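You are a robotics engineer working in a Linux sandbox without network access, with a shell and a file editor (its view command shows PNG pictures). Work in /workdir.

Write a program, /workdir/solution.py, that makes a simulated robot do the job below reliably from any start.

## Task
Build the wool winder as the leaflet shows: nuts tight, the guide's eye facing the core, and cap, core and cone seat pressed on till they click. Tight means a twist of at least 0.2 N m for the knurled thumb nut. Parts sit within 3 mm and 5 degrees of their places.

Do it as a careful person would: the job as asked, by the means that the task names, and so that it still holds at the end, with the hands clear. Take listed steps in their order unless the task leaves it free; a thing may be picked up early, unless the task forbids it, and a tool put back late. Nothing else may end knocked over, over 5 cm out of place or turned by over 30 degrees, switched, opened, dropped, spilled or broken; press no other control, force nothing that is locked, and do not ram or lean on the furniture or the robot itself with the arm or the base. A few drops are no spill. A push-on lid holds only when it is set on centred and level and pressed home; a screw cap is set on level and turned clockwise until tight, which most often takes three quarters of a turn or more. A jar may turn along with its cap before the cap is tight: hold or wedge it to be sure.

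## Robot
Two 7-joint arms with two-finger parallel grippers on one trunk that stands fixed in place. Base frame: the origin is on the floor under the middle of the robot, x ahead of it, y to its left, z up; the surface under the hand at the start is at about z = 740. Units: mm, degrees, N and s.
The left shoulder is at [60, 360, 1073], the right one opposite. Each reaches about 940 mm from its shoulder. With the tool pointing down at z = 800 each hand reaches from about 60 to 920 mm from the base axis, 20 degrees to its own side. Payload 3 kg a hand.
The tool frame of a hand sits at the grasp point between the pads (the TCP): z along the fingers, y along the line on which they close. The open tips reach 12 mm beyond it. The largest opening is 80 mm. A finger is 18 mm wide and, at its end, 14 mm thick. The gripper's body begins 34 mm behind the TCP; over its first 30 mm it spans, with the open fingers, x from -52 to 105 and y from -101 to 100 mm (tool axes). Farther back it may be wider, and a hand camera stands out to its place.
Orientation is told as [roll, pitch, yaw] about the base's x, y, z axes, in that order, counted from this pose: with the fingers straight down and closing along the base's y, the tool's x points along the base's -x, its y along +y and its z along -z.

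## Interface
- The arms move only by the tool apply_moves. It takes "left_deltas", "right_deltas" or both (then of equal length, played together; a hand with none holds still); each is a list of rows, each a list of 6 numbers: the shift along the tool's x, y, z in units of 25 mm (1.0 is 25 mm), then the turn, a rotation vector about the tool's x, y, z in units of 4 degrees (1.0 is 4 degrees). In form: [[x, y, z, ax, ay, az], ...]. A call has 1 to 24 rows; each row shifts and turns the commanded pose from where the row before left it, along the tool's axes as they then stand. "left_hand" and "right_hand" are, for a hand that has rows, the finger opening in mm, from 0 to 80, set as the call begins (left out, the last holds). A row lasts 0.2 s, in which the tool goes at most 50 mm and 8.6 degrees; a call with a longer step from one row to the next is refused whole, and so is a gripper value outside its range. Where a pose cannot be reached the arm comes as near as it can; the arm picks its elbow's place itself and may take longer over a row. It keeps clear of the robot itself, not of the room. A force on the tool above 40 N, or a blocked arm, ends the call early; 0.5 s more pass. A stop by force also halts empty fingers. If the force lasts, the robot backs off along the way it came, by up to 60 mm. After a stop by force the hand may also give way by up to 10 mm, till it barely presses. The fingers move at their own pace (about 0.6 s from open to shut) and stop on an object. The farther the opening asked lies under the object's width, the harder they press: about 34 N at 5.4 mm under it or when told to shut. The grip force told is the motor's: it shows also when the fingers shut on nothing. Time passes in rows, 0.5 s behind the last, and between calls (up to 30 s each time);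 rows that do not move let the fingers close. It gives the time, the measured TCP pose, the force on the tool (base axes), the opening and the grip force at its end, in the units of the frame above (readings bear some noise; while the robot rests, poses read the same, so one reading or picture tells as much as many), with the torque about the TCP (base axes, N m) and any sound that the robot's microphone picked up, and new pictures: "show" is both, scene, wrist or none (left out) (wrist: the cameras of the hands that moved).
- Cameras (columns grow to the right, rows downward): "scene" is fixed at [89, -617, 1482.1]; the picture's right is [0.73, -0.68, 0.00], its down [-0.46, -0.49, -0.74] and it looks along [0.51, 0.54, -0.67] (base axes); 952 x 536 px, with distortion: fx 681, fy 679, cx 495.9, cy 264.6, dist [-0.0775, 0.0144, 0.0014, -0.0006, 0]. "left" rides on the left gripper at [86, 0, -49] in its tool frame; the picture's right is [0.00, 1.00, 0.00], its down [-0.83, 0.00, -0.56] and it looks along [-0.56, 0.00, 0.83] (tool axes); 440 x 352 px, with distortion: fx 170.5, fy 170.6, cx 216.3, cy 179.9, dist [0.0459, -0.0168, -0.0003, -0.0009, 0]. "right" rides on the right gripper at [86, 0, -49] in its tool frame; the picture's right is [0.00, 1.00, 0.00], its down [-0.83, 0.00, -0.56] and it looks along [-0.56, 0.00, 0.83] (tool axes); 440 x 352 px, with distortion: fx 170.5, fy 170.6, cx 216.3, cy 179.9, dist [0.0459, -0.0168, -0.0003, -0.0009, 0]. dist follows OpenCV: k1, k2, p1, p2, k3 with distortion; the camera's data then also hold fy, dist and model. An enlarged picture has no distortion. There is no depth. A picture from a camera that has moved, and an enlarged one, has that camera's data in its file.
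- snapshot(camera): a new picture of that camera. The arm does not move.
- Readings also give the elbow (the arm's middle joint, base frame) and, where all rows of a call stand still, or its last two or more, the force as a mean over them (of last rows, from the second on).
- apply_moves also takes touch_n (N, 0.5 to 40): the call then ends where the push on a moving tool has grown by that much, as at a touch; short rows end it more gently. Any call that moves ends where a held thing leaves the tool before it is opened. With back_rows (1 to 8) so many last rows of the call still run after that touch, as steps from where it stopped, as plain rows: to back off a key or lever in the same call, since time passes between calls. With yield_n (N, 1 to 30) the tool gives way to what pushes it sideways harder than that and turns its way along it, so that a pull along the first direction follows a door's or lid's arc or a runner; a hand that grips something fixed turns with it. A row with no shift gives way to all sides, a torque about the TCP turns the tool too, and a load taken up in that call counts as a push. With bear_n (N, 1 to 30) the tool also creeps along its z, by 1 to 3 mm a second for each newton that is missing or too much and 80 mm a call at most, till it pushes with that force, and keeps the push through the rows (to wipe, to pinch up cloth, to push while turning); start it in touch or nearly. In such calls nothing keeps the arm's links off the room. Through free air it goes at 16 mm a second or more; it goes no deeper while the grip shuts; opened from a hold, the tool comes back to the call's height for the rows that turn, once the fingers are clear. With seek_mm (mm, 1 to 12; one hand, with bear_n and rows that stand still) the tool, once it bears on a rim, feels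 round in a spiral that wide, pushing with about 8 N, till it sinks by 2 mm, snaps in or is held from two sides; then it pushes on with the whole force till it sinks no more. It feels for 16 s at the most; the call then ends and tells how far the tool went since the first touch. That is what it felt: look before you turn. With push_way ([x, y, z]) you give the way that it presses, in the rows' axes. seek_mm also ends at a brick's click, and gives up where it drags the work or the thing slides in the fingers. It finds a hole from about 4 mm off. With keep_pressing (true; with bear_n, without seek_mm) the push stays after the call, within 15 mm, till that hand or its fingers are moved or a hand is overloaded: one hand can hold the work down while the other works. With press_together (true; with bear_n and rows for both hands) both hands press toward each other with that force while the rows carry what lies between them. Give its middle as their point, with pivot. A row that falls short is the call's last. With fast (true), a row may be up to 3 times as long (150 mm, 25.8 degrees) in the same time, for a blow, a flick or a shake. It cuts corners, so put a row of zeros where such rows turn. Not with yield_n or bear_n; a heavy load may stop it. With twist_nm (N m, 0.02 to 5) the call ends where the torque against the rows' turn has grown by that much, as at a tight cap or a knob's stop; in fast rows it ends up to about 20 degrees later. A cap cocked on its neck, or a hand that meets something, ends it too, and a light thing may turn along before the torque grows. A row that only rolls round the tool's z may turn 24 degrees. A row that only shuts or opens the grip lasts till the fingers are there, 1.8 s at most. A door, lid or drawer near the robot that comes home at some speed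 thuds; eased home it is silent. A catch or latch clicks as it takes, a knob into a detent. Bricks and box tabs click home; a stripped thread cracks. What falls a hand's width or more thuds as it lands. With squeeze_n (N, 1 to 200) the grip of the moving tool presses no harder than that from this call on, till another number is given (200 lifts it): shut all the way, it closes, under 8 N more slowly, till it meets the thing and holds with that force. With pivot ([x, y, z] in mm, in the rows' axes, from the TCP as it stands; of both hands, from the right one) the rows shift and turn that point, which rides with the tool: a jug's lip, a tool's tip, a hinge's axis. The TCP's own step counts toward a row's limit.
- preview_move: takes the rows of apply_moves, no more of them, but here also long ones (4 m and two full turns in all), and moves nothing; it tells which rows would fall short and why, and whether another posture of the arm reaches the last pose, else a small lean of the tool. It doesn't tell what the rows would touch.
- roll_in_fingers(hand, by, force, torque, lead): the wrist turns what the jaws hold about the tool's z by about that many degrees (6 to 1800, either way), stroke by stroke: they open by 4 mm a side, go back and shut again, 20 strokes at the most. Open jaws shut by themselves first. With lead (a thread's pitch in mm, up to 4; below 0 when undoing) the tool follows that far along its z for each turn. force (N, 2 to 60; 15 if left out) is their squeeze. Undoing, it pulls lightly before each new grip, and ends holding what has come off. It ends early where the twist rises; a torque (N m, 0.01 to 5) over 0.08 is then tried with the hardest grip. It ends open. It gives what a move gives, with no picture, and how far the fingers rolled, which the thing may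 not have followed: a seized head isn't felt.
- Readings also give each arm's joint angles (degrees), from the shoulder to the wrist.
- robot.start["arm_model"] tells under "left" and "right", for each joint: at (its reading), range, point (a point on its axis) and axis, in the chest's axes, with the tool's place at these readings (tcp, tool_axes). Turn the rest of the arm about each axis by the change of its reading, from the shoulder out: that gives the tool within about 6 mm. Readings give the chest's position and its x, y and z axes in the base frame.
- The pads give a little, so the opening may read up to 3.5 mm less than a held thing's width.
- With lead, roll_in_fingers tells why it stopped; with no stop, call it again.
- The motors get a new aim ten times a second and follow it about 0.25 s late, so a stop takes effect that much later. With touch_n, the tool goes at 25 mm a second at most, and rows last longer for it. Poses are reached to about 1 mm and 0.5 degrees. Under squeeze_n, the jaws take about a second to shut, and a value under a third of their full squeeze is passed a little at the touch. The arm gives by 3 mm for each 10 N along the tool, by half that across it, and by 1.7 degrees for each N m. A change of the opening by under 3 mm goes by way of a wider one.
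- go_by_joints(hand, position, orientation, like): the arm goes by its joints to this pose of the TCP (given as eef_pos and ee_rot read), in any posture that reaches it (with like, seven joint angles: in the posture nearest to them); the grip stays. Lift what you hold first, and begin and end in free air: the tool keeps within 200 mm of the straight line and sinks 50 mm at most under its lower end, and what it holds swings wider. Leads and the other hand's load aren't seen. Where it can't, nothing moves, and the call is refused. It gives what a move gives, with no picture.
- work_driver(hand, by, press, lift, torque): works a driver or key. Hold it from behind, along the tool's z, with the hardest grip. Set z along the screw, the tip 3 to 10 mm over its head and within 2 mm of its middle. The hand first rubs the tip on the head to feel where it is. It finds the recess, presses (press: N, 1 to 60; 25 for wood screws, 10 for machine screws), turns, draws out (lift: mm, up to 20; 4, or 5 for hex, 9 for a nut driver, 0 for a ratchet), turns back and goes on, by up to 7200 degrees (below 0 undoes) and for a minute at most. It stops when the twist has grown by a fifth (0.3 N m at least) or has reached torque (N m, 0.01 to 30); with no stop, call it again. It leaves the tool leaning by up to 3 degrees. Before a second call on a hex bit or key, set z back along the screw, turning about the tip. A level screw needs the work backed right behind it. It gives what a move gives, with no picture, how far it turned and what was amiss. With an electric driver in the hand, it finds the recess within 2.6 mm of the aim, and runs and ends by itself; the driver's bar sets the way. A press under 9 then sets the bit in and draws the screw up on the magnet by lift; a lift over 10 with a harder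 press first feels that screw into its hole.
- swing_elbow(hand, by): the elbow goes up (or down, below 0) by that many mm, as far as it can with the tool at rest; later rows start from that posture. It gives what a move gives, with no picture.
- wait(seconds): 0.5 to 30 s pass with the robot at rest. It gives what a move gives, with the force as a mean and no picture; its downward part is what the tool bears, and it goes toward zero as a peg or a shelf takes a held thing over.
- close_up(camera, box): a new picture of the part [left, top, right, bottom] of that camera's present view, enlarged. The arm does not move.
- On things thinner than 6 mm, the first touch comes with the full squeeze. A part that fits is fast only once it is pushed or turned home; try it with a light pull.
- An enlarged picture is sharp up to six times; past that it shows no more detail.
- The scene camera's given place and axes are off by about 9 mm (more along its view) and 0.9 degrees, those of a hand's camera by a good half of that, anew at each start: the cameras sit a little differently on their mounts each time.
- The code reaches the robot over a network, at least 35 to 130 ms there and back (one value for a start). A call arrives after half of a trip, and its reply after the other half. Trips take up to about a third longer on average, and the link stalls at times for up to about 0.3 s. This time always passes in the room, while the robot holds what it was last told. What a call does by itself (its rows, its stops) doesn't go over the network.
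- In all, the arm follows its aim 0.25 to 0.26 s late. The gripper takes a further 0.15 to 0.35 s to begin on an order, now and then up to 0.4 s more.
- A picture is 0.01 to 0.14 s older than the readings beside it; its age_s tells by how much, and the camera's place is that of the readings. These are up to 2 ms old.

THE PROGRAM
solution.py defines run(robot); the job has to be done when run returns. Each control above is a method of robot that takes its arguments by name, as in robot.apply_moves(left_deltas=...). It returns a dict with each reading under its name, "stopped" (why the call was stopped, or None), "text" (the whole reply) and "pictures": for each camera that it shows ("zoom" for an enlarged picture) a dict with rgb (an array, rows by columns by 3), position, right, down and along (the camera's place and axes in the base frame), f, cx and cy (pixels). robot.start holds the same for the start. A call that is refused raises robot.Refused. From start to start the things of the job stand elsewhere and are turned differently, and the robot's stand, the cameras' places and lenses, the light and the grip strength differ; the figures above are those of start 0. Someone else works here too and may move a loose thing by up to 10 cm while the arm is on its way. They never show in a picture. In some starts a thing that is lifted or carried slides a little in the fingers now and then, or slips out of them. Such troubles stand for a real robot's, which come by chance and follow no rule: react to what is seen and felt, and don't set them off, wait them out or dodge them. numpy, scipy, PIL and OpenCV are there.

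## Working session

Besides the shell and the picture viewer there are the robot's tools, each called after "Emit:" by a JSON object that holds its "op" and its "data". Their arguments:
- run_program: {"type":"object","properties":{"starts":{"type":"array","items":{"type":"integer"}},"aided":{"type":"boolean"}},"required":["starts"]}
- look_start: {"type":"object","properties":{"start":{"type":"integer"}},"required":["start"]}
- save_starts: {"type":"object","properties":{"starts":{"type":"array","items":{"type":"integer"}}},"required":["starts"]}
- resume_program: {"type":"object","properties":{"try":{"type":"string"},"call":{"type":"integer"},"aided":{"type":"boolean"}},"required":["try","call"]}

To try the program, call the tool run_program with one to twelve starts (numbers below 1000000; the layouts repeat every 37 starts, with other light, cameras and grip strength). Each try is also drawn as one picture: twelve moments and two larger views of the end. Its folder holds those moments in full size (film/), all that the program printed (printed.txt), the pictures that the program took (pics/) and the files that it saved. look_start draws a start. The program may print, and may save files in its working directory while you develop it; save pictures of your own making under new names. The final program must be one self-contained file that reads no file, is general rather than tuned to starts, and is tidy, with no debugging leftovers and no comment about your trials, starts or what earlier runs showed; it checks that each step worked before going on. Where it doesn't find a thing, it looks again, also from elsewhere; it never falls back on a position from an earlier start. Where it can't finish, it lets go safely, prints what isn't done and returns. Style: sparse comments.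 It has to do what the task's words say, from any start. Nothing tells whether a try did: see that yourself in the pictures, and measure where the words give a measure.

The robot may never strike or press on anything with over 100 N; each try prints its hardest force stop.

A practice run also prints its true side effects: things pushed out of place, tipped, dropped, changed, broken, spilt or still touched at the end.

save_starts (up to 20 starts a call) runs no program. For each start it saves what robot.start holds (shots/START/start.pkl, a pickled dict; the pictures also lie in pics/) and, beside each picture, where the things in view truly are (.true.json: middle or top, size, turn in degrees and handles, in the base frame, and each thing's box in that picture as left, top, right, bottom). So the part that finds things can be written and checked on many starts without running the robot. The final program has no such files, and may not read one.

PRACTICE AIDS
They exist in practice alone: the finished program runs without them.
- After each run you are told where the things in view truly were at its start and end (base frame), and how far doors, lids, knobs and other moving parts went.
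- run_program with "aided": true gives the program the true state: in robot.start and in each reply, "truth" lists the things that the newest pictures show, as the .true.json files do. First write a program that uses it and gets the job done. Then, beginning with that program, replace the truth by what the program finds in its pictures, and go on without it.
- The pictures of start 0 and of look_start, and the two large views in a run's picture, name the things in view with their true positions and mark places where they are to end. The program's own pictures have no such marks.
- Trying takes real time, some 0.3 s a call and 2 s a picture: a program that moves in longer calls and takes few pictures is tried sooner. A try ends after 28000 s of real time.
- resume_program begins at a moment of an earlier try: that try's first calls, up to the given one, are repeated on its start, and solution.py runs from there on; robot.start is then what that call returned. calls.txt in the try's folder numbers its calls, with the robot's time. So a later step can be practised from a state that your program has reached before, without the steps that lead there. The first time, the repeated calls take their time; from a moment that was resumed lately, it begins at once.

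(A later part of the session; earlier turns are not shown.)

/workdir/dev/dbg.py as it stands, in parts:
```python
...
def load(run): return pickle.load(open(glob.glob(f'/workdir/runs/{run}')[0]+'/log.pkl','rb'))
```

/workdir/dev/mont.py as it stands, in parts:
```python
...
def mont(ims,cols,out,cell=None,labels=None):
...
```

```bash
cd /workdir/dev; cat m_vision.py
```

```text
# ---------------------------------------------------------------- pictures

# log(red / green) and log(blue / green) of each colour, with the table's as the camera's white balance
TABLE_CHROMA = np.array([-0.25, -0.21])
CHROMAS = [('table', -0.25, -0.21), ('table', -0.43, -0.38), ('plain', 0.0, 0.0), ('plain', 0.0, -0.1),
           ('blue', -0.3, 0.24), ('blue', -0.55, 0.35), ('teal', -0.8, 0.0), ('teal', -1.3, 0.02),
           ('green', -0.85, -0.75), ('yellow', 0.2, -1.15), ('yellow', 0.3, -1.7), ('red', 0.9, -0.7),
           ('red', 0.65, -0.15), ('red', 1.2, -0.2), ('wood', 0.28, -0.5)]
FAINT = 0.25


def chroma_of(rgb):
    soft = cv2.GaussianBlur(rgb.astype(np.float32), (0, 0), 0.8) + 5
    return np.log(soft[..., ::2] / soft[..., 1:2]), soft.mean(2)


class Camera:
    """What is known of a hand's camera: how it sits on its mount and how it shows the table."""

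    def __init__(self):
        self.mount, self.tint, self.light = np.zeros(7), np.zeros(2), 140.0

    def balance(self, views):
        chroma, light = (np.concatenate(x) for x in zip(*(chroma_of(view.rgb[::2, ::2]) for view in views)))
        green = (chroma[..., 0] < -0.08) & (chroma[..., 1] < -0.04) & (light > 50)
        if green.any():
            self.tint, self.light = np.median(chroma[green], 0) - TABLE_CHROMA, np.median(light[green])


class View:
    """A picture without distortion and the camera that took it."""

    def __init__(self, picture, camera):
        self.rgb, self.camera = np.ascontiguousarray(picture['rgb']), camera
        self.f, self.c = picture['f'], np.array([picture['cx'], picture['cy']])
        axes = Rotation.from_matrix(np.c_[picture['right'], picture['down'], picture['along']])
        self.given = Pose(picture['position'], axes.as_matrix())
        self.size = np.array(self.rgb.shape[1::-1])
        self.blockers = []
        self.soft = cv2.GaussianBlur(np.sqrt(self.rgb.astype(np.float32) + 12), (0, 0), 0.9)
        self.update()

    def update(self):
        mount = self.camera.mount
        self.pose = self.given @ Pose(mount[:3], turn(mount[3:6]))
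        self.focal = self.f * (1 + mount[6] / 100)

    def sorted(self):
        """Each pixel's colour, and its brightness as a share of the table's around it."""
        chroma, light = chroma_of(self.rgb)
        chroma -= self.camera.tint.astype(np.float32)
        nearest = np.argmin([(chroma[..., 0] - a) ** 2 + (chroma[..., 1] - b) ** 2 for _, a, b in CHROMAS], 0)
        names = np.array([name for name, _, _ in CHROMAS])[nearest]
        table = ((names == 'table') & (light > 35)).astype(np.float32)
        weight, total = (cv2.blur(x, (151, 151)) for x in (table, table * light))
        tone = light * (weight + 0.01) / (total + 0.008 * self.camera.light)
        names[(tone < 0.3) & np.isin(names, ('table', 'blue'))] = 'plain'
        return names, tone

    def grain(self):
        """The way of the edge at each pixel, as a doubled angle, with a length under one."""
        gx, gy = (cv2.Sobel(self.soft, -1, a, 1 - a, scale=1 / 8) for a in (1, 0))
        xx, yy, xy = (gx * gx).sum(2), (gy * gy).sum(2), (gx * gy).sum(2)
        return np.dstack([xx - yy, 2 * xy]) / (xx + yy + FAINT ** 2)[..., None]

    def mask(self, *colours):
        return np.isin(self.sorted[0], colours)

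    def project(self, points):
        q = (np.asarray(points, float) - self.pose.p) @ self.pose.R
        return self.c + self.focal * q[..., :2] / np.maximum(q[..., 2:], 1.0)

    def rays(self, pixels):
        d = (np.asarray(pixels, float) - self.c) / self.focal
        return np.concatenate([d, np.ones_like(d[..., :1])], -1) @ self.pose.R.T

    def on_level(self, pixels, z):
        d = self.rays(pixels)
        return self.pose.p + d * (z - self.pose.p[2]) / np.minimum(d[..., 2:], -1e-3)

    def scale(self, point):
        """Pixels per mm at a point."""
        return self.focal / max((point - self.pose.p) @ self.pose.axis, 1.0)

    def inside(self, pixels, border=2):
        return ((pixels >= border) & (pixels <= self.size - 1 - border)).all(-1)

    def silhouette(self, shape, pose):
        mask = np.zeros(self.size[::-1], np.uint8)
        for piece in shape.pieces:
            pixels = np.clip(self.project(pose(piece)), -2e4, 2e4)
            cv2.fillConvexPoly(mask, cv2.convexHull((pixels * 16).astype(np.int32)), 1, shift=4)
        return mask > 0


class Edges:
    """Where a picture should show the edges of a shape, and what it shows across them."""

    STEP = 0.5

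    def __init__(self, view, shape, pose):
        eye = pose.inv(view.pose.p)
        points, tangents = shape.edges(eye)
        world = pose(points)
        pixels = view.project(world)
        along = view.project(world + tangents @ pose.R.T * 0.1) - pixels
        self.scale = view.scale(world.mean(0))
        keep = view.inside(pixels, 3) & (np.linalg.norm(along, axis=1) > 0.025 * self.scale)
        keep[keep] = ~shape.hides(points[keep], eye)
        for other, place in view.blockers:
            keep[keep] = ~other.hides(place.inv(world[keep]), place.inv(view.pose.p), 0.3)
        self.view, self.shape, self.index = view, shape, np.flatnonzero(keep)
        self.world, self.pixels, self.normals = world[keep], pixels[keep], unit(along[keep][:, ::-1] * [1, -1])
        self.offsets = self.strength = None

    def support(self, shifts=((0, 0, 0),)):
        """For each shift, how well the picture's edges follow the shape's: about 0 for chance, 1 at best."""
        if len(self.index) < 8:
            return np.zeros(len(shifts))
        some = slice(None, None, len(self.index) // 200 + 1)
        pixels = self.view.project(self.world[some] + np.array(shifts)[:, None]).astype(np.float32)
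        grain = cv2.remap(self.view.grain, pixels, None, cv2.INTER_LINEAR)
        x, y = self.normals[some].T
        return (grain * np.c_[x * x - y * y, 2 * x * y]).sum(2).mean(1)

    def sample(self, reach):
        half = int(max(reach * self.scale, 3) / self.STEP) + 2
        self.offsets = np.arange(-half, half + 1) * self.STEP
        grid = self.pixels[:, None] + (np.arange(-half - 1, half + 2) * self.STEP)[:, None] * self.normals[:, None]
        side = self.normals[:, None, ::-1] * [1, -1]
        profile = sum(cv2.remap(self.view.soft, (grid + k * side).astype(np.float32), None, cv2.INTER_CUBIC,
                                borderMode=cv2.BORDER_REPLICATE) for k in (-2, -0.7, 0.7, 2)) / 4
        self.strength = np.linalg.norm(profile[:, 2:] - profile[:, :-2], axis=2)
        return self

    def shift(self, pose):
        points = self.shape.edges(pose.inv(self.view.pose.p))[0][self.index]
        return ((self.view.project(pose(points)) - self.pixels) * self.normals).sum(1)

    def peaks(self, around, spread):
        """For each point the offset of the best edge near an offset, and its weight."""
        s = self.strength
        ridge = np.zeros_like(s)
        ridge[:, 1:-1] = s[:, 1:-1] * ((s[:, 1:-1] >= s[:, :-2]) & (s[:, 1:-1] > s[:, 2:]))
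        merit = np.sqrt(ridge) * np.exp(-0.5 * ((self.offsets - around[:, None]) / spread) ** 2)
        k = np.clip(merit.argmax(1), 1, s.shape[1] - 2)
        i = np.arange(len(k))
        a, b, c = s[i, k - 1], s[i, k], s[i, k + 1]
        offset = self.offsets[k] + self.STEP * np.clip((c - a) / np.maximum(2 * (2 * b - a - c), 1e-6), -1, 1)
        return offset, b ** 2 / (b ** 2 + FAINT ** 2) * (ridge[i, k] > 0)


def support(views, kind, pose):
    edges = [Edges(view, kind.shape, pose) for view in views]
    return sum(e.support()[0] * len(e.index) for e in edges) / max(sum(len(e.index) for e in edges), 1)


def snap(view, kind, poses, radius, ways=((1, 0, 0), (0, 1, 0))):
    """The pose, among these and their shifts along two ways, whose edges the picture shows best."""
    step = max(1.5 / view.scale(poses[0](kind.middle)), radius / 24)
    ticks = np.arange(-int(radius / step), int(radius / step) + 1) * step
    grid = np.array([(a, b) for a in ticks for b in ticks if np.hypot(a, b) <= radius])
    shifts, toll = grid @ np.array(ways, float), 0.03 * (grid ** 2).sum(1) / max(radius, 1) ** 2
    scores = np.array([Edges(view, kind.shape, pose).support(shifts) - toll for pose in poses])
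    i, k = np.unravel_index(scores.argmax(), scores.shape)
    return poses[i].shifted(shifts[k])


def adjust(views, shape, place, spreads, reaches, x=None):
    """Fits the argument of place, which gives the shape's pose, to the edges in the views."""
    prior = 1 / np.array(spreads, float) ** 2
    x = np.zeros(len(prior)) if x is None else x
    for reach in reaches:
        pose = place(x)
        edges = [e.sample(2 * reach) for e in (Edges(view, shape, pose) for view in views) if len(e.index)]
        if not edges:
            break
        J = np.array([np.concatenate([e.shift(pose) for e in edges])
                      for pose in map(place, x + 0.02 * np.eye(len(x)))]).T / 0.02
        counts = [len(e.index) for e in edges]
        scale = np.repeat([e.scale for e in edges], counts)
        noise = np.maximum(0.3 * scale, 1.2) * max(reach, 1)
        d = np.zeros(len(x))
        for _ in range(6):
            now = np.split(J @ d, np.cumsum(counts)[:-1])
            offset, weight = np.hstack([e.peaks(c, max(reach * e.scale, 1.2)) for e, c in zip(edges, now)])
            weight = weight / (noise * (1 + ((offset - J @ d) / np.maximum(reach * scale / 2, 0.6)) ** 2)) ** 2
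            d = np.linalg.solve(J.T @ (J * weight[:, None]) + np.diag(prior), J.T @ (weight * offset) - prior * x)
        x = x + d
    place(x)
    return x


def refine(views, kind, pose, spreads, axes=np.eye(3), reaches=(1.6, 0.9, 0.6)):
    """Fits a pose; the spreads tell how far it may shift along the axes and turn about them."""
    middle = pose(kind.middle)

    def place(x):
        vector = axes @ x[3:]
        if not kind.period:
            vector = vector - pose.axis * (vector @ pose.axis)
        return pose.turned(vector, middle).shifted(axes @ x[:3])

    return place(adjust(views, kind.shape, place, spreads, reaches))


def spins(kind, pose, step=2.0, span=None):
    """The pose turned about the part's own axis, in steps."""
    span = kind.period if span is None else span
    return [pose @ Pose(R=rot_z(a)) for a in np.arange(-span / 2, span / 2 + 0.1, step)]


def centre_of(mask):
    m = cv2.moments(mask.view(np.uint8), True)
    return np.array([m['m10'], m['m01']]) / max(m['m00'], 1)


class Blob:
    """A patch of a part's main colour; where the picture is not 'telling', a part could hide."""

    def __init__(self, view, mask, telling):
        self.view, self.mask, self.telling = view, mask, telling | mask
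        self.centre, self.area = centre_of(mask), np.count_nonzero(mask)

    def shown(self, kind, pose):
        return self.view.silhouette(kind.shape, pose) & self.telling

    def overlap(self, kind, pose):
        whole = self.view.silhouette(kind.shape, pose)
        shown = whole & self.telling
        share = np.count_nonzero(shown) / max(np.count_nonzero(whole), 1)
        return np.count_nonzero(shown & self.mask) / np.count_nonzero(shown | self.mask) * min(1, 0.3 + share)

    def place(self, kind, pose):
        """The pose shifted on its level till the part covers the patch."""
        middle = pose(kind.middle)
        aim = self.view.on_level(self.centre, middle[2])
        pose = pose.shifted(aim - middle)
        for _ in range(2):
            shown = self.shown(kind, pose)
            if shown.any():
                pose = pose.shifted(aim - self.view.on_level(centre_of(shown), middle[2]))
        return pose

    def fits_tone(self, kind):
        tone = np.percentile(self.view.sorted[1][self.mask], 60)
        return float(np.clip(1 - 3 * max(kind.tone[0] - tone, tone - kind.tone[1]), 0.3, 1))


def disc_of(radius):
    return cv2.getStructuringElement(cv2.MORPH_ELLIPSE, (2 * int(radius) + 1,) * 2)
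```

```bash
cd /workdir/dev; cat m_arm.py; cat dbg.py; cat mont.py
```

```text
# ---------------------------------------------------------------- the arms

LENS = Pose([86, 0, -49], np.array([[0, 1, 0], [-0.829, 0, -0.559], [-0.559, 0, 0.829]]).T)
STRETCH = 711.0
ROLLS = (-197.0, 107.0)


class Trouble(Exception):
    """A step did not work; it may be tried again."""


class Slipped(Trouble):
    pass


@functools.lru_cache(None)
def fingers(opening):
    shape, h = Shape(), opening / 2
    for side in (1, -1):
        tip = rectangle(-9, 9, side * h, side * (h + 14.5))
        knuckle = rectangle(-10.5, 10.5, side * (h + 9), side * (h + 26.5))
        shape.solid(tip, -8, 12).solid(knuckle, -34, -22)
        shape.pieces.append(np.r_[at_height(knuckle, -22), at_height(tip, -8)])
    return shape


PALM = (Shape().solid(rectangle(-23, 23, -101, 101), -70, -34).solid(rectangle(-32, 32, -101, 101), -100, -55)
        .solid(rectangle(-56, -23, -17, 17), -90, -50).solid(rectangle(68, 116, -23, 23), -97, -44)
        .solid(rectangle(23, 68, -20, 20), -100, -62))
WRIST = Shape().solid(polygon(52, 12), -170, -100).solid(polygon(75, 12), -280, -170)
HAND_CLOUD = np.r_[PALM.cloud(8), WRIST.cloud(25)]
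FINGER_CLOUD = fingers(0).cloud(4.5)
FINGER_CLOUD = FINGER_CLOUD[np.abs(FINGER_CLOUD[:, 1]) > 3]


def hand_cloud(opening):
    return np.r_[FINGER_CLOUD + np.sign(FINGER_CLOUD) * [0, opening / 2, 0], HAND_CLOUD]


def pointing_down(p, yaw=0.0, pitch=0.0):
    return Pose(p, rot_z(yaw) @ turn([0, pitch, 0]) @ TOOL_DOWN)


def backed(tool, by):
    return tool.shifted(-tool.axis * by)


def stacked(poses):
    return np.array([pose.p for pose in poses]), np.array([pose.R for pose in poses])


class Arm:
    def __init__(self, robot, side):
        self.robot, self.side, self.sign = robot, side, 1 if side == 'left' else -1
        self.shoulder = np.array([60.0, 360.0 * self.sign, 1073.0])
        self.park = pointing_down([430, 480 * self.sign, 1030])
        self.camera, self.optics = Camera(), robot.start['pictures'][side]
        self.load = self.grip = self.base = None
        self.read(robot.start)
        self.aim, self.held_width, self.first_joints = self.pose, 0.0, self.joints

    def read(self, reply):
        def reading(name):
            return reply[f'{self.side}_{name}']

        R = Rotation.from_euler('xyz', reading('ee_rot'), degrees=True).as_matrix() @ TOOL_DOWN
        self.pose, self.joints = Pose(reading('eef_pos'), R), list(reading('joint angles'))
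        self.force, self.torque = np.array(reading('contact_force')), np.array(reading('wrist_torque'))
        self.width, self.text, self.stopped = reading('gripper_width'), reply['text'], reply['stopped']
        if self.load:
            self.load.pose = self.pose @ self.grip

    def posture(self, p, R):
        """How far the arm is stretched and its last joint is turned with the tool at these poses."""
        z = R[..., 2]
        back = self.shoulder - (p - 207 * z)
        along = (back * z).sum(-1)
        stretch = np.hypot(np.linalg.norm(back - along[..., None] * z, axis=-1) - 88, along)
        back = back + 150 * UP
        roll = self.sign * np.degrees(np.arctan2((back * R[..., 1]).sum(-1), (back * R[..., 0]).sum(-1)))
        return stretch, wrap(roll + 45) - 45

    def strain(self, p, R):
        """Zero for easy poses, more near the arm's limits, infinite beyond them."""
        stretch, roll = self.posture(p, R)
        room = np.minimum(roll - ROLLS[0], ROLLS[1] - roll) - 20 * np.hypot(R[..., 0, 2], R[..., 1, 2])
        cost = np.maximum(stretch - 685, 0) / 12 + np.maximum(30 - room, 0) / 15
        return np.where((stretch < STRETCH) & (stretch > 230) & (room > 0), cost, np.inf)

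    def glide(self, a, b):
        """Poses from a to b, turning round the upright the way that the last joint allows."""
        Q = b.R @ a.R.T
        spin = np.degrees(np.arctan2(Q[1, 0] - Q[0, 1], Q[0, 0] + Q[1, 1]))
        lean = turn_of(rot_z(-spin) @ Q)
        options = []
        for angle in (spin, spin - np.copysign(360, spin)):
            count = int(max(norm(b.p - a.p) / 8, (abs(angle) + norm(lean)) / 2.5)) + 2
            poses = [Pose(a.p + t * (b.p - a.p), rot_z(t * angle) @ turn(t * lean) @ a.R)
                     for t in np.linspace(0, 1, count)]
            options.append((np.abs(np.diff(self.posture(*stacked(poses))[1])).max() > 90, abs(angle), poses))
        return min(options, key=lambda option: option[:2])[2]

    def rows(self, path, mm, degrees):
        """Rows along a path, none longer than given; a pose given twice is a stop at a corner."""
        rows, last, spent = [], self.aim, 0.0

        def step_to(pose):
            nonlocal last, spent
            rows.append(np.r_[last.inv(pose.p) / 25, turn_of(last.R.T @ pose.R) / 4].tolist())
            last, spent = pose, 0.0

        for a, b in zip([self.aim] + path, path):
            vector = turn_of(a.R.T @ b.R)
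            length, done = max(norm(b.p - a.p) / mm, norm(vector) / degrees), 0.0
            while spent + length - done > 1:
                done += 1 - spent
                step_to(Pose(a.p + (b.p - a.p) * done / length, a.R @ turn(vector * done / length)))
            spent += length - done
            if a is b and spent:
                step_to(b)
                step_to(b)
        step_to(path[-1])
        return rows

    def play(self, rows, opening=None, **options):
        """Plays rows; tells whether they ran to their end."""
        if opening is not None:
            options[f'{self.side}_hand'] = float(np.clip(opening, 0, 80))
        for i in range(0, len(rows), 24):
            self.read(self.robot.apply_moves(**{f'{self.side}_deltas': rows[i:i + 24]}, **options))
            for row in np.array(rows[i:i + 24]):
                self.aim = self.aim @ Pose(row[:3] * 25, turn(row[3:] * 4))
            cut_short = bool(self.stopped) or 'out of reach' in self.text
            if 'on the row' in self.text:
                self.aim = Pose(self.pose.p, self.aim.R if not np.any(np.array(rows)[:, 3:]) else self.pose.R)
            elif cut_short or 'bear_n' in options or 'yield_n' in options:
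                self.aim = self.pose
            if self.load and self.width < max(self.held_width - 5, 2):
                raise Slipped(f'the {self.load.kind.name} left the fingers')
            if cut_short:
                return False
        return True

    def go(self, path, opening=None, mm=48.0, degrees=8.3, **options):
        path = path if isinstance(path, list) else [path]
        return self.play(self.rows(path, mm, degrees), opening, **options)

    def pause(self, rows=1, opening=None, **options):
        return self.play([[0.0] * 6] * rows, opening, **options)

    def rebase(self):
        """Counts the next move from where the tool is, so that it makes up for the error so far."""
        self.aim = self.pose

    def would_reach(self, path):
        stops = [self.aim] + path[len(path) % 20 or 1::len(path) // 20 + 1] + path[-1:]
        rows = [np.r_[a.inv(b.p) / 25, turn_of(a.R.T @ b.R) / 4].tolist() for a, b in zip(stops, stops[1:])]
        return 'would fall short' not in self.robot.preview_move(**{f'{self.side}_deltas': rows})['text']

    def picture(self, box):
        view = View(self.robot.close_up(camera=self.side, box=[int(x) for x in box])['pictures']['zoom'], self.camera)
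        view.tool, view.hand = self.pose, [(fingers(round(self.width)), self.pose)]
        view.blockers = list(view.hand)
        return view

    def look(self, points, margin=8.0):
        """An enlarged picture that holds these points."""
        q = (self.pose @ LENS @ Pose(self.camera.mount[:3], turn(self.camera.mount[3:6]))).inv(points)
        depth = np.maximum(q[:, 2:], 20)
        flat = q[:, :2] / depth
        r2 = np.minimum((flat ** 2).sum(1, keepdims=True), 2)
        f, (k1, k2) = self.optics['f'], self.optics['dist'][:2]
        pixels = f * flat * (1 + k1 * r2 + k2 * r2 ** 2) + [self.optics['cx'], self.optics['cy']]
        size = np.array(self.optics['rgb'].shape[1::-1])
        low, high = (np.clip(x, 0, size) for x in (pixels.min(0), pixels.max(0)))
        extent = size * np.clip(((high - low + 2 * f * margin / depth.mean()) / size).max(), 1 / 5.5, 1)
        corner = np.clip((low + high - extent) / 2, 0, size - extent)
        return self.picture(np.r_[corner, corner + extent])
import pickle,sys,time,glob
from sol import *
from mont import mont
np.set_printoptions(precision=2,suppress=True,linewidth=170)
PAL=dict(table=(90,140,90),plain=(255,255,255),blue=(255,80,0),teal=(255,255,0),green=(0,255,0),yellow=(0,255,255),red=(0,0,255),wood=(0,120,200))
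def labels(v):
    n,t=v.sorted;im=np.zeros(v.rgb.shape,np.uint8)
    for k,c in PAL.items():im[n==k]=c
    im[(n=='plain')&(t<.62)]=(0,0,0);return im
def draw(v,items,z=1,im=None):
    im=cv2.resize(v.rgb[...,::-1] if im is None else im,None,fx=z,fy=z,interpolation=cv2.INTER_CUBIC)
    for shape,pose in items:
        e=Edges(v,shape,pose)
        for p in e.pixels: cv2.circle(im,tuple((((p+.5)*z-.5)*8).astype(int)),8,(255,0,255),-1,cv2.LINE_AA,3)
    return im
def load(run): return pickle.load(open(glob.glob(f'/workdir/runs/{run}')[0]+'/log.pkl','rb'))
import sys,pickle,cv2,numpy as np
def mont(ims,cols,out,cell=None,labels=None):
    if cell is None: cell=(max(i.shape[1] for i in ims),max(i.shape[0] for i in ims))
    W,H=cell;rows=(len(ims)+cols-1)//cols
    M=np.zeros((rows*H,cols*W,3),np.uint8)
    for k,im in enumerate(ims):
        if im.ndim==2: im=np.dstack([im]*3)
        s=min(W/im.shape[1],H/im.shape[0])
        if abs(s-1)>1e-3: im=cv2.resize(im,(min(W,int(im.shape[1]*s)),min(H,int(im.shape[0]*s))),interpolation=cv2.INTER_AREA if s<1 else cv2.INTER_CUBIC)
        y,x=k//cols*H,k%cols*W;M[y:y+im.shape[0],x:x+im.shape[1]]=im
        if labels: cv2.putText(M,str(labels[k]),(x+3,y+14),0,.5,(0,255,255),1)
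    cv2.imwrite(out,M)
if __name__=='__main__':
    L=pickle.load(open(sys.argv[1],'rb'))
    a,b=(int(sys.argv[2]),int(sys.argv[3])) if len(sys.argv)>3 else (0,len(L))
    L=L[a:b]
    for e in L: print(e['tag'],e['pic']['rgb'].shape,e['pic']['f'],e.get('box'))
    mont([e['pic']['rgb'][...,::-1] for e in L],int(sys.argv[4]) if len(sys.argv)>4 else 4,'/tmp/a.png',(476,380),[f"{a+i} {e['tag']}" for i,e in enumerate(L)])
```

View /workdir/start0/pics/000_scene.png

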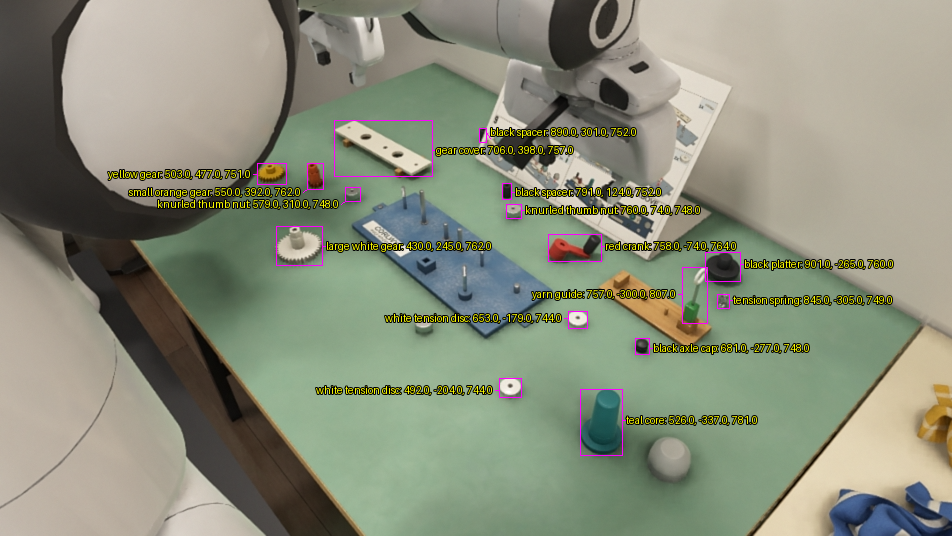

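```bash
cd /workdir/dev; cat exp0.py | head -150; echo ------; cat lib0.py | head -120; ls ../runs; ls ../shots/2 ../shots/2/pics; python - <<'E'
from dbg import *
L=load('007_start1');print(len(L));
for e in L: print({k:(v if k not in('pic','truth') else '...') for k,v in e.items()})
print(L[0]['truth'][:3])
print({k:(v if k!='rgb' else v.shape) for k,v in L[0]['pic'].items()})
E
```

```text
import sys,pickle,time
sys.path.insert(0,'/workdir/dev')
from geo import *
np.set_printoptions(precision=2,suppress=True,linewidth=170)
LOG=[]
class Arm:
    def __init__(s,robot,side):
        s.robot,s.side=robot,side;s.read(robot.start);s.aim=s.pose
    def read(s,r):
        k=s.side+'_';s.last=r
        s.pose=Pose(r[k+'eef_pos'],Rotation.from_euler('xyz',r[k+'ee_rot'],degrees=True).as_matrix()@TOOL_DOWN)
        s.F=np.array(r[k+'contact_force']);s.T=np.array(r[k+'wrist_torque']);s.w=r[k+'gripper_width'];s.g=r[k+'grip_force'];s.q=r[k+'joint angles']
    def rows(s,path,mm=48,deg=8.2):
        out=[];a=s.aim
        for b in path:
            rv=turn_of(a.R.T@b.R);n=max(1,int(np.ceil(max(norm(b.p-a.p)/mm,norm(rv)/deg))))
            for i in range(n): out.append([float(x) for x in np.r_[(a.R@turn(rv*i/n)).T@(b.p-a.p)/n/25,rv/n/4]])
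            a=b
        return out
    def call(s,rows,hand=None,tag='',**k):
        k[s.side+'_deltas']=rows
        if hand is not None:k[s.side+'_hand']=hand
        r=s.robot.apply_moves(**k);s.read(r);s.note(tag,r);return r
    def note(s,tag,r):
        extra=[l for l in r['text'].split('\n') if not any(l.startswith(x) for x in('left_','right_','chest','clock','truth','left joints','right joints','stops so'))]
        if tag:print(f"{tag} t={r['clock']:.0f} p={s.pose.p-[0,0,740]} F={s.F} T={s.T} w={s.w} g={s.g}",' | '.join(extra)[:330])
    def go(s,*path,mm=48,deg=8.2,hand=None,tag='',**k):
        rows=s.rows(path,mm,deg)
        for i in range(0,len(rows),24):
            r=s.call(rows[i:i+24],hand,tag if i+24>=len(rows) else '',**k)
            if r['stopped']:
                if not tag or i+24<len(rows):s.note('STOP',r)
                break
        s.aim=path[-1]
        if r['stopped'] or 'out of reach' in r['text'] or 'bear_n' in k or 'yield_n' in k:s.aim=s.pose
        return r
    def still(s,n=1,**k):
        r=s.call([[0.]*6]*n,**k)
        if r['stopped'] or 'bear_n' in k or 'yield_n' in k:s.aim=s.pose
        return r
    def zoom(s,X,half,tag=''):
        c=s.pose([86,0,-49.]);d=s.pose.R.T@(np.array(X)-c)
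        x=d[1];y=d@[-.829,0,-.559];z=d@[-.559,0,.829]
        u=216.3+170.5*x/z;v=179.9+170.5*y/z;h=half*170.5/z
        box=[int(max(0,u-h*1.25)),int(max(0,v-h)),int(min(440,u+h*1.25)),int(min(352,v+h))]
        r=s.robot.close_up(camera=s.side,box=box);p=r['pictures']['zoom']
        LOG.append(dict(tag=tag,side=s.side,p=s.pose.p,R=s.pose.R,pic=p,box=box,truth=r.get('truth')));pickle.dump(LOG,open('log.pkl','wb'));return r
def down(p,yaw=0,pitch=0): return Pose(p,rot_z(yaw)@turn([0,pitch,0])@TOOL_DOWN)
BASE=Pose([672.5,201.2,740],rot_z(-89.94))
def truth(r,*names):
    for t in r.get('truth') or []:
        if any(n in t['name'] for n in names):print('   truth',{k:v for k,v in t.items() if k not in('box','size','handles')})

def pick(A,name,xy,zg,w,yaw0,pitch=0):
    g=down([*xy,740+zg],yaw0,pitch)
    A.go(A.aim.raised(max(0,880-A.aim.p[2])),g.raised(140-zg),g.raised(40),hand=min(80,w+16))
    A.go(g,mm=15)
    A.still(hand=0,tag=name+' shut',squeeze_n=200)
    return g
def carry(A,name,zg,top,uv,yaw1,clear=90):
    t=down(BASE([*uv,top+zg+4]),yaw1)
    h=max(t.p[2],740+zg+clear);g=A.aim
    A.go(g.raised(h-g.p[2]),t.raised(h-t.p[2]),t)
    A.still(1)
    e=A.pose.p-t.p
    if norm(e[:2])>.6:
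        A.go(t.shifted(-e*[1,1,0]));A.still(1)
    print('  err',e,A.pose.p-t.p)
    return A.aim
def over(A,zg,seat):
    h=A.pose.p[2]-740-zg-seat;print('  over seat %.1f'%h);return h
def leave(A,name,w,uv,z,half=55):
    A.still(hand=min(80,w+12))
    A.go(A.aim.raised(50))
    truth(A.zoom(BASE([*uv,z]),half,name+' done'),name)
def campose(X,yaw,elev,dist):
    R=rot_z(yaw)@turn([0,34-elev-34+0,0])@TOOL_DOWN if 0 else rot_z(yaw)@turn([0,-(56-elev),0])@TOOL_DOWN
    c=np.array(X)-R@[-.559,0,.829]*dist
    return Pose(c-R@[86,0,-49.],R)
def where(r,name,near):
    c=[t for t in r['truth'] if name in t['name']]
    return min(c,key=lambda t:norm(np.array(t['centre'][:2])-near)) if c else None
------
import numpy as np, cv2, pickle, time, os
from scipy.spatial.transform import Rotation as Rot
R0=np.diag([-1.,1,-1])
def rpy(a): return Rot.from_euler('xyz',a,degrees=True).as_matrix()@R0
def torpy(R): return Rot.from_matrix(R@R0).as_euler('xyz',degrees=True)
LOG=[]
class Arm:
    def __init__(s,robot,side):
        s.r=robot;s.side=side;s.take(robot.start);s.cp=s.p.copy();s.cR=s.R.copy()
    def take(s,r):
        s.last=r;s.p=np.array(r[s.side+'_eef_pos'],float);s.R=rpy(r[s.side+'_ee_rot'])
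        s.F=np.array(r[s.side+'_contact_force']);s.T=np.array(r[s.side+'_wrist_torque']);s.w=r[s.side+'_gripper_width'];s.q=r[s.side+'_joint angles']
    def rows(s,p,R,mm=45,deg=8,n=None,frm=None):
        p0,Ra=frm or (s.cp,s.cR)
        rv=Rot.from_matrix(Ra.T@R).as_rotvec()
        n=n or max(1,int(np.ceil(max(np.linalg.norm(p-p0)/mm,np.degrees(np.linalg.norm(rv))/deg))))
        out=[];Rc=Ra
        for i in range(n):
            out.append(list(Rc.T@(p-p0)/n/25)+list(np.degrees(rv)/n/4));Rc=Rc@Rot.from_rotvec(rv/n).as_matrix()
        return [[float(x) for x in r] for r in out]
    def call(s,rows,hand=None,**k):
        k[s.side+'_deltas']=rows
        if hand is not None:k[s.side+'_hand']=hand
        r=s.r.apply_moves(**k);s.take(r);return r
    def go(s,p,R=None,mm=45,deg=8,hand=None,**k):
        p=np.array(p,float);R=s.cR if R is None else R
        rows=s.rows(p,R,mm,deg)
        for i in range(0,len(rows),24):
            r=s.call(rows[i:i+24],hand,**k)
            if r['stopped']:break
        s.cp=p;s.cR=R
        if r['stopped']:s.cp=s.p.copy();s.cR=s.R.copy()
        return r
    def err(s): return np.round(s.p-s.cp,2),np.round(np.degrees(Rot.from_matrix(s.R@s.cR.T).as_rotvec()),2)
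    def snap(s,tag=''):
        r=s.r.snapshot(camera=s.side);p=r['pictures'][s.side];s.pic=p
        LOG.append(dict(tag=tag,side=s.side,p=s.p.copy(),R=s.R.copy(),pic=p,truth=r.get('truth')));return p
    def zoomat(s,X,half,tag=''):
        c=s.p+s.R@np.array([86,0,-49.]);d=s.R.T@(np.array(X)-c)
        x=d[1];y=d@[-.829,0,-.559];z=d@[-.559,0,.829]
        u=216.3+170.5*x/z;v=179.9+170.5*y/z;h=half*170.5/z
        box=[int(max(0,u-h*1.25)),int(max(0,v-h)),int(min(440,u+h*1.25)),int(min(352,v+h))]
        r=s.r.close_up(camera=s.side,box=box);p=r['pictures']['zoom']
        LOG.append(dict(tag=tag,side=s.side,p=s.p.copy(),R=s.R.copy(),pic=p,box=box));return p
def save(): pickle.dump(LOG,open('log.pkl','wb'))
def camgo(A,X,yaw,elev,dist):
    R=Rot.from_euler('z',yaw,degrees=True).as_matrix()@rpy([0,34-elev,0])
    al=R@np.array([-.559,0,.829]);c=np.array(X)-al*dist
    r=A.go(c-R@np.array([86,0,-49.]),R,mm=45)
    if 'out of reach' in r['text']: print('short',A.err());A.cp=A.p.copy();A.cR=A.R.copy()
    return r
002_start1
003_start2
004_start2
005_start2
006_start2
007_start0
007_start1
007_start11
007_start12
007_start14
007_start15
007_start16
007_start17
007_start18
007_start3
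007_start7
007_start8
008_start2
009_start2
010_start2
011_start2
../shots/2:
pics
start.pkl

../shots/2/pics:
000_left.json
000_left.png
000_left.true.json
000_right.json
000_right.png
000_right.true.json
000_scene.json
000_scene.png
000_scene.true.json
10
{'tag': 'survey', 'side': 'left', 'p': array([ 619.1,  288.1, 1051.9]), 'R': array([[-0.91,  0.  , -0.41],
       [ 0.  ,  1.  , -0.  ],
       [ 0.41, -0.  , -0.91]]), 'pic': '...', 'truth': '...'}
{'tag': 'survey', 'side': 'left', 'p': array([ 619.1,  288.1, 1051.9]), 'R': array([[-0.91,  0.  , -0.41],
       [ 0.  ,  1.  , -0.  ],
       [ 0.41, -0.  , -0.91]]), 'pic': '...', 'truth': '...'}
{'tag': 'survey', 'side': 'right', 'p': array([ 618.5, -290.8, 1050.1]), 'R': array([[-0.91,  0.  , -0.41],
       [ 0.  ,  1.  ,  0.  ],
       [ 0.41,  0.  , -0.91]]), 'pic': '...', 'truth': '...'}
{'tag': 'survey', 'side': 'right', 'p': array([ 618.5, -290.8, 1050.1]), 'R': array([[-0.91,  0.  , -0.41],
       [ 0.  ,  1.  ,  0.  ],
       [ 0.41,  0.  , -0.91]]), 'pic': '...', 'truth': '...'}
{'tag': 'survey', 'side': 'left', 'p': array([ 686.3,  289.2, 1031.5]), 'R': array([[-1.,  0., -0.],
       [ 0.,  1.,  0.],
       [ 0.,  0., -1.]]), 'pic': '...', 'truth': '...'}
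{'tag': 'survey', 'side': 'left', 'p': array([ 686.3,  289.2, 1031.5]), 'R': array([[-1.,  0., -0.],
       [ 0.,  1.,  0.],
       [ 0.,  0., -1.]]), 'pic': '...', 'truth': '...'}
{'tag': 'survey', 'side': 'right', 'p': array([ 685.8, -290.2, 1031.3]), 'R': array([[-1., -0.,  0.],
       [ 0.,  1.,  0.],
       [-0.,  0., -1.]]), 'pic': '...', 'truth': '...'}
{'tag': 'survey', 'side': 'right', 'p': array([ 685.8, -290.2, 1031.3]), 'R': array([[-1., -0.,  0.],
       [ 0.,  1.,  0.],
       [-0.,  0., -1.]]), 'pic': '...', 'truth': '...'}
{'tag': 'far', 'side': 'left', 'p': array([ 686.3,  289.2, 1031.5]), 'R': array([[-1.,  0., -0.],
       [ 0.,  1.,  0.],
       [ 0.,  0., -1.]]), 'pic': '...', 'truth': '...'}
{'tag': 'far', 'side': 'right', 'p': array([ 685.8, -290.2, 1031.3]), 'R': array([[-1., -0.,  0.],
       [ 0.,  1.,  0.],
       [-0.,  0., -1.]]), 'pic': '...', 'truth': '...'}
[{'name': 'large white gear', 'centre': [445.0, 249.0, 762.0], 'size': [75.0, 75.0, 44.0], 'yaw': -23.0, 'tilt': 0, 'foot_top_z': [740.0, 784.0]}, {'name': 'yellow gear', 'centre': [565.0, 291.0, 751.0], 'size': [51.0, 51.0, 22.0], 'yaw': -160.0, 'tilt': 0, 'foot_top_z': [740.0, 762.0]}, {'name': 'small orange gear', 'centre': [599.0, 447.0, 762.0], 'size': [27.0, 27.0, 44.0], 'yaw': -118.0, 'tilt': 0, 'foot_top_z': [740.0, 784.0]}]
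{'position': array([ 560.1,  287.9, 1131.8]), 'right': array([-0.,  1., -0.]), 'down': array([0.98, 0.  , 0.18]), 'along': array([ 0.18, -0.  , -0.98]), 'f': 344.7, 'cx': 408.3, 'cy': 237.7, 'age_s': 0.083, 'rgb': (351, 440, 3)}
```

```bash
cd /workdir/dev; python - <<'E'
from dbg import *
L=load('007_start12')
mont([e['pic']['rgb'][...,::-1] for e in L],4,'/tmp/a.png',None,[f"{i} {e['tag']} {e['side']}" for i,e in enumerate(L)])
import pickle
s=pickle.load(open('../shots/2/start.pkl','rb'))
print({k:(type(v)) for k,v in s.items()})
print({k:(v if k!='rgb' else v.shape) for k,v in s['pictures']['scene'].items()})
print({k:(v if k!='rgb' else v.shape) for k,v in s['pictures']['left'].items()})
import json
print(json.load(open('../shots/2/pics/000_scene.true.json')))
E
```

```text
{'stopped': <class 'NoneType'>, 'text': <class 'str'>, 'clock': <class 'float'>, 'left_eef_pos': <class 'list'>, 'left_ee_rot': <class 'list'>, 'left_contact_force': <class 'list'>, 'left_wrist_torque': <class 'list'>, 'left_gripper_width': <class 'float'>, 'left_grip_force': <class 'float'>, 'left_joint angles': <class 'list'>, 'left_elbow': <class 'list'>, 'right_eef_pos': <class 'list'>, 'right_ee_rot': <class 'list'>, 'right_contact_force': <class 'list'>, 'right_wrist_torque': <class 'list'>, 'right_gripper_width': <class 'float'>, 'right_grip_force': <class 'float'>, 'right_joint angles': <class 'list'>, 'right_elbow': <class 'list'>, 'chest position': <class 'list'>, 'chest axes': <class 'list'>, 'pictures': <class 'dict'>, 'arm_model': <class 'dict'>}
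{'position': array([ 333.6,  178.4, 1905.4]), 'right': array([-0.02, -1.  ,  0.  ]), 'down': array([-0.98,  0.02, -0.2 ]), 'along': array([ 0.2 , -0.  , -0.98]), 'f': 595.5, 'cx': 495.9, 'cy': 264.6, 'fy': 593.8, 'dist': array([-0.08,  0.01,  0.  , -0.  ,  0.  ]), 'model': 'radial', 'age_s': 0.044, 'rgb': (536, 952, 3)}
{'position': array([ 418. ,  306.5, 1101.3]), 'right': array([-0.,  1.,  0.]), 'down': array([0.83, 0.  , 0.56]), 'along': array([ 0.56,  0.  , -0.83]), 'f': 170.5, 'cx': 216.3, 'cy': 179.9, 'fy': 170.6, 'dist': array([ 0.05, -0.02, -0.  , -0.  ,  0.  ]), 'model': 'radial', 'age_s': 0.039, 'rgb': (352, 440, 3)}
{'time_s': 0.0, 'things': [{'name': 'large white gear', 'centre': [506.0, 175.0, 762.0], 'size': [75.0, 75.0, 44.0], 'yaw': 125.0, 'tilt': 0, 'foot_top_z': [740.0, 784.0], 'box': [490, 290, 523, 328]}, {'name': 'yellow gear', 'centre': [699.0, 319.0, 751.0], 'size': [51.0, 51.0, 22.0], 'yaw': 84.0, 'tilt': 0, 'foot_top_z': [740.0, 762.0], 'box': [417, 204, 442, 229]}, {'name': 'small orange gear', 'centre': [720.0, 602.0, 762.0], 'size': [27.0, 27.0, 44.0], 'yaw': 77.0, 'tilt': 0, 'foot_top_z': [740.0, 784.0], 'box': [282, 201, 300, 218]}, {'name': 'black spacer', 'centre': [556.0, 61.0, 752.0], 'size': [16.0, 16.0, 25.0], 'yaw': -111.0, 'tilt': 0, 'foot_top_z': [740.0, 765.0], 'box': [556, 276, 565, 286]}, {'name': 'black spacer', 'centre': [473.0, 549.0, 752.0], 'size': [16.0, 16.0, 25.0], 'yaw': -69.0, 'tilt': 0, 'foot_top_z': [740.0, 765.0], 'box': [306, 325, 318, 334]}, {'name': 'gear cover', 'centre': [800.0, 417.0, 757.0], 'size': [236.0, 52.0, 6.0], 'yaw': -76.0, 'tilt': 0, 'foot_top_z': [754.0, 760.0], 'box': [324, 144, 441, 196]}, {'name': 'red crank', 'centre': [720.0, -348.0, 764.0], 'size': [69.0, 30.0, 58.0], 'yaw': 21.0, 'tilt': 23,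 'foot_top_z': [723.0, 804.0]}, {'name': 'black platter', 'centre': [612.0, -175.0, 760.0], 'size': [54.0, 54.0, 41.0], 'yaw': -10.0, 'tilt': 0, 'foot_top_z': [740.0, 781.0], 'box': [663, 237, 691, 264]}, {'name': 'yarn guide', 'centre': [828.0, -288.0, 807.0], 'size': [29.0, 16.0, 117.0], 'yaw': -7.0, 'tilt': 0, 'foot_top_z': [748.0, 865.0], 'box': [718, 122, 741, 151]}, {'name': 'white tension disc', 'centre': [639.0, -269.0, 744.0], 'size': [28.0, 28.0, 9.0], 'yaw': 96.0, 'tilt': 0, 'foot_top_z': [740.0, 749.0], 'box': [714, 240, 727, 245]}, {'name': 'white tension disc', 'centre': [792.0, 129.0, 744.0], 'size': [28.0, 28.0, 9.0], 'yaw': 78.0, 'tilt': 0, 'foot_top_z': [740.0, 749.0], 'box': [515, 165, 529, 179]}, {'name': 'tension spring', 'centre': [735.0, -126.0, 749.0], 'size': [13.0, 13.0, 18.0], 'yaw': 154.0, 'tilt': 0, 'foot_top_z': [740.0, 758.0], 'box': [643, 190, 651, 198]}, {'name': 'black axle cap', 'centre': [532.0, -39.0, 748.0], 'size': [18.0, 18.0, 16.0], 'yaw': -46.0, 'tilt': 0, 'foot_top_z': [740.0, 756.0], 'box': [606, 288, 617, 297]}, {'name': 'teal core', 'centre': [817.0, -17.0, 781.0], 'size': [52.0, 52.0, 82.0], 'yaw': -92.0, 'tilt': 0, 'foot_top_z': [740.0, 822.0], 'box': [578, 137, 604, 172]}, {'name': 'knurled thumb nut', 'centre': [606.0, 333.0, 748.0], 'size': [27.0, 27.0, 16.0], 'yaw': -142.0, 'tilt': 0, 'foot_top_z': [740.0, 756.0]}, {'name': 'knurled thumb nut', 'centre': [767.0, -83.0, 748.0], 'size': [27.0, 27.0, 16.0], 'yaw': 155.0, 'tilt': 0, 'foot_top_z': [740.0, 756.0], 'box': [618, 173, 632, 187]}]}
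```

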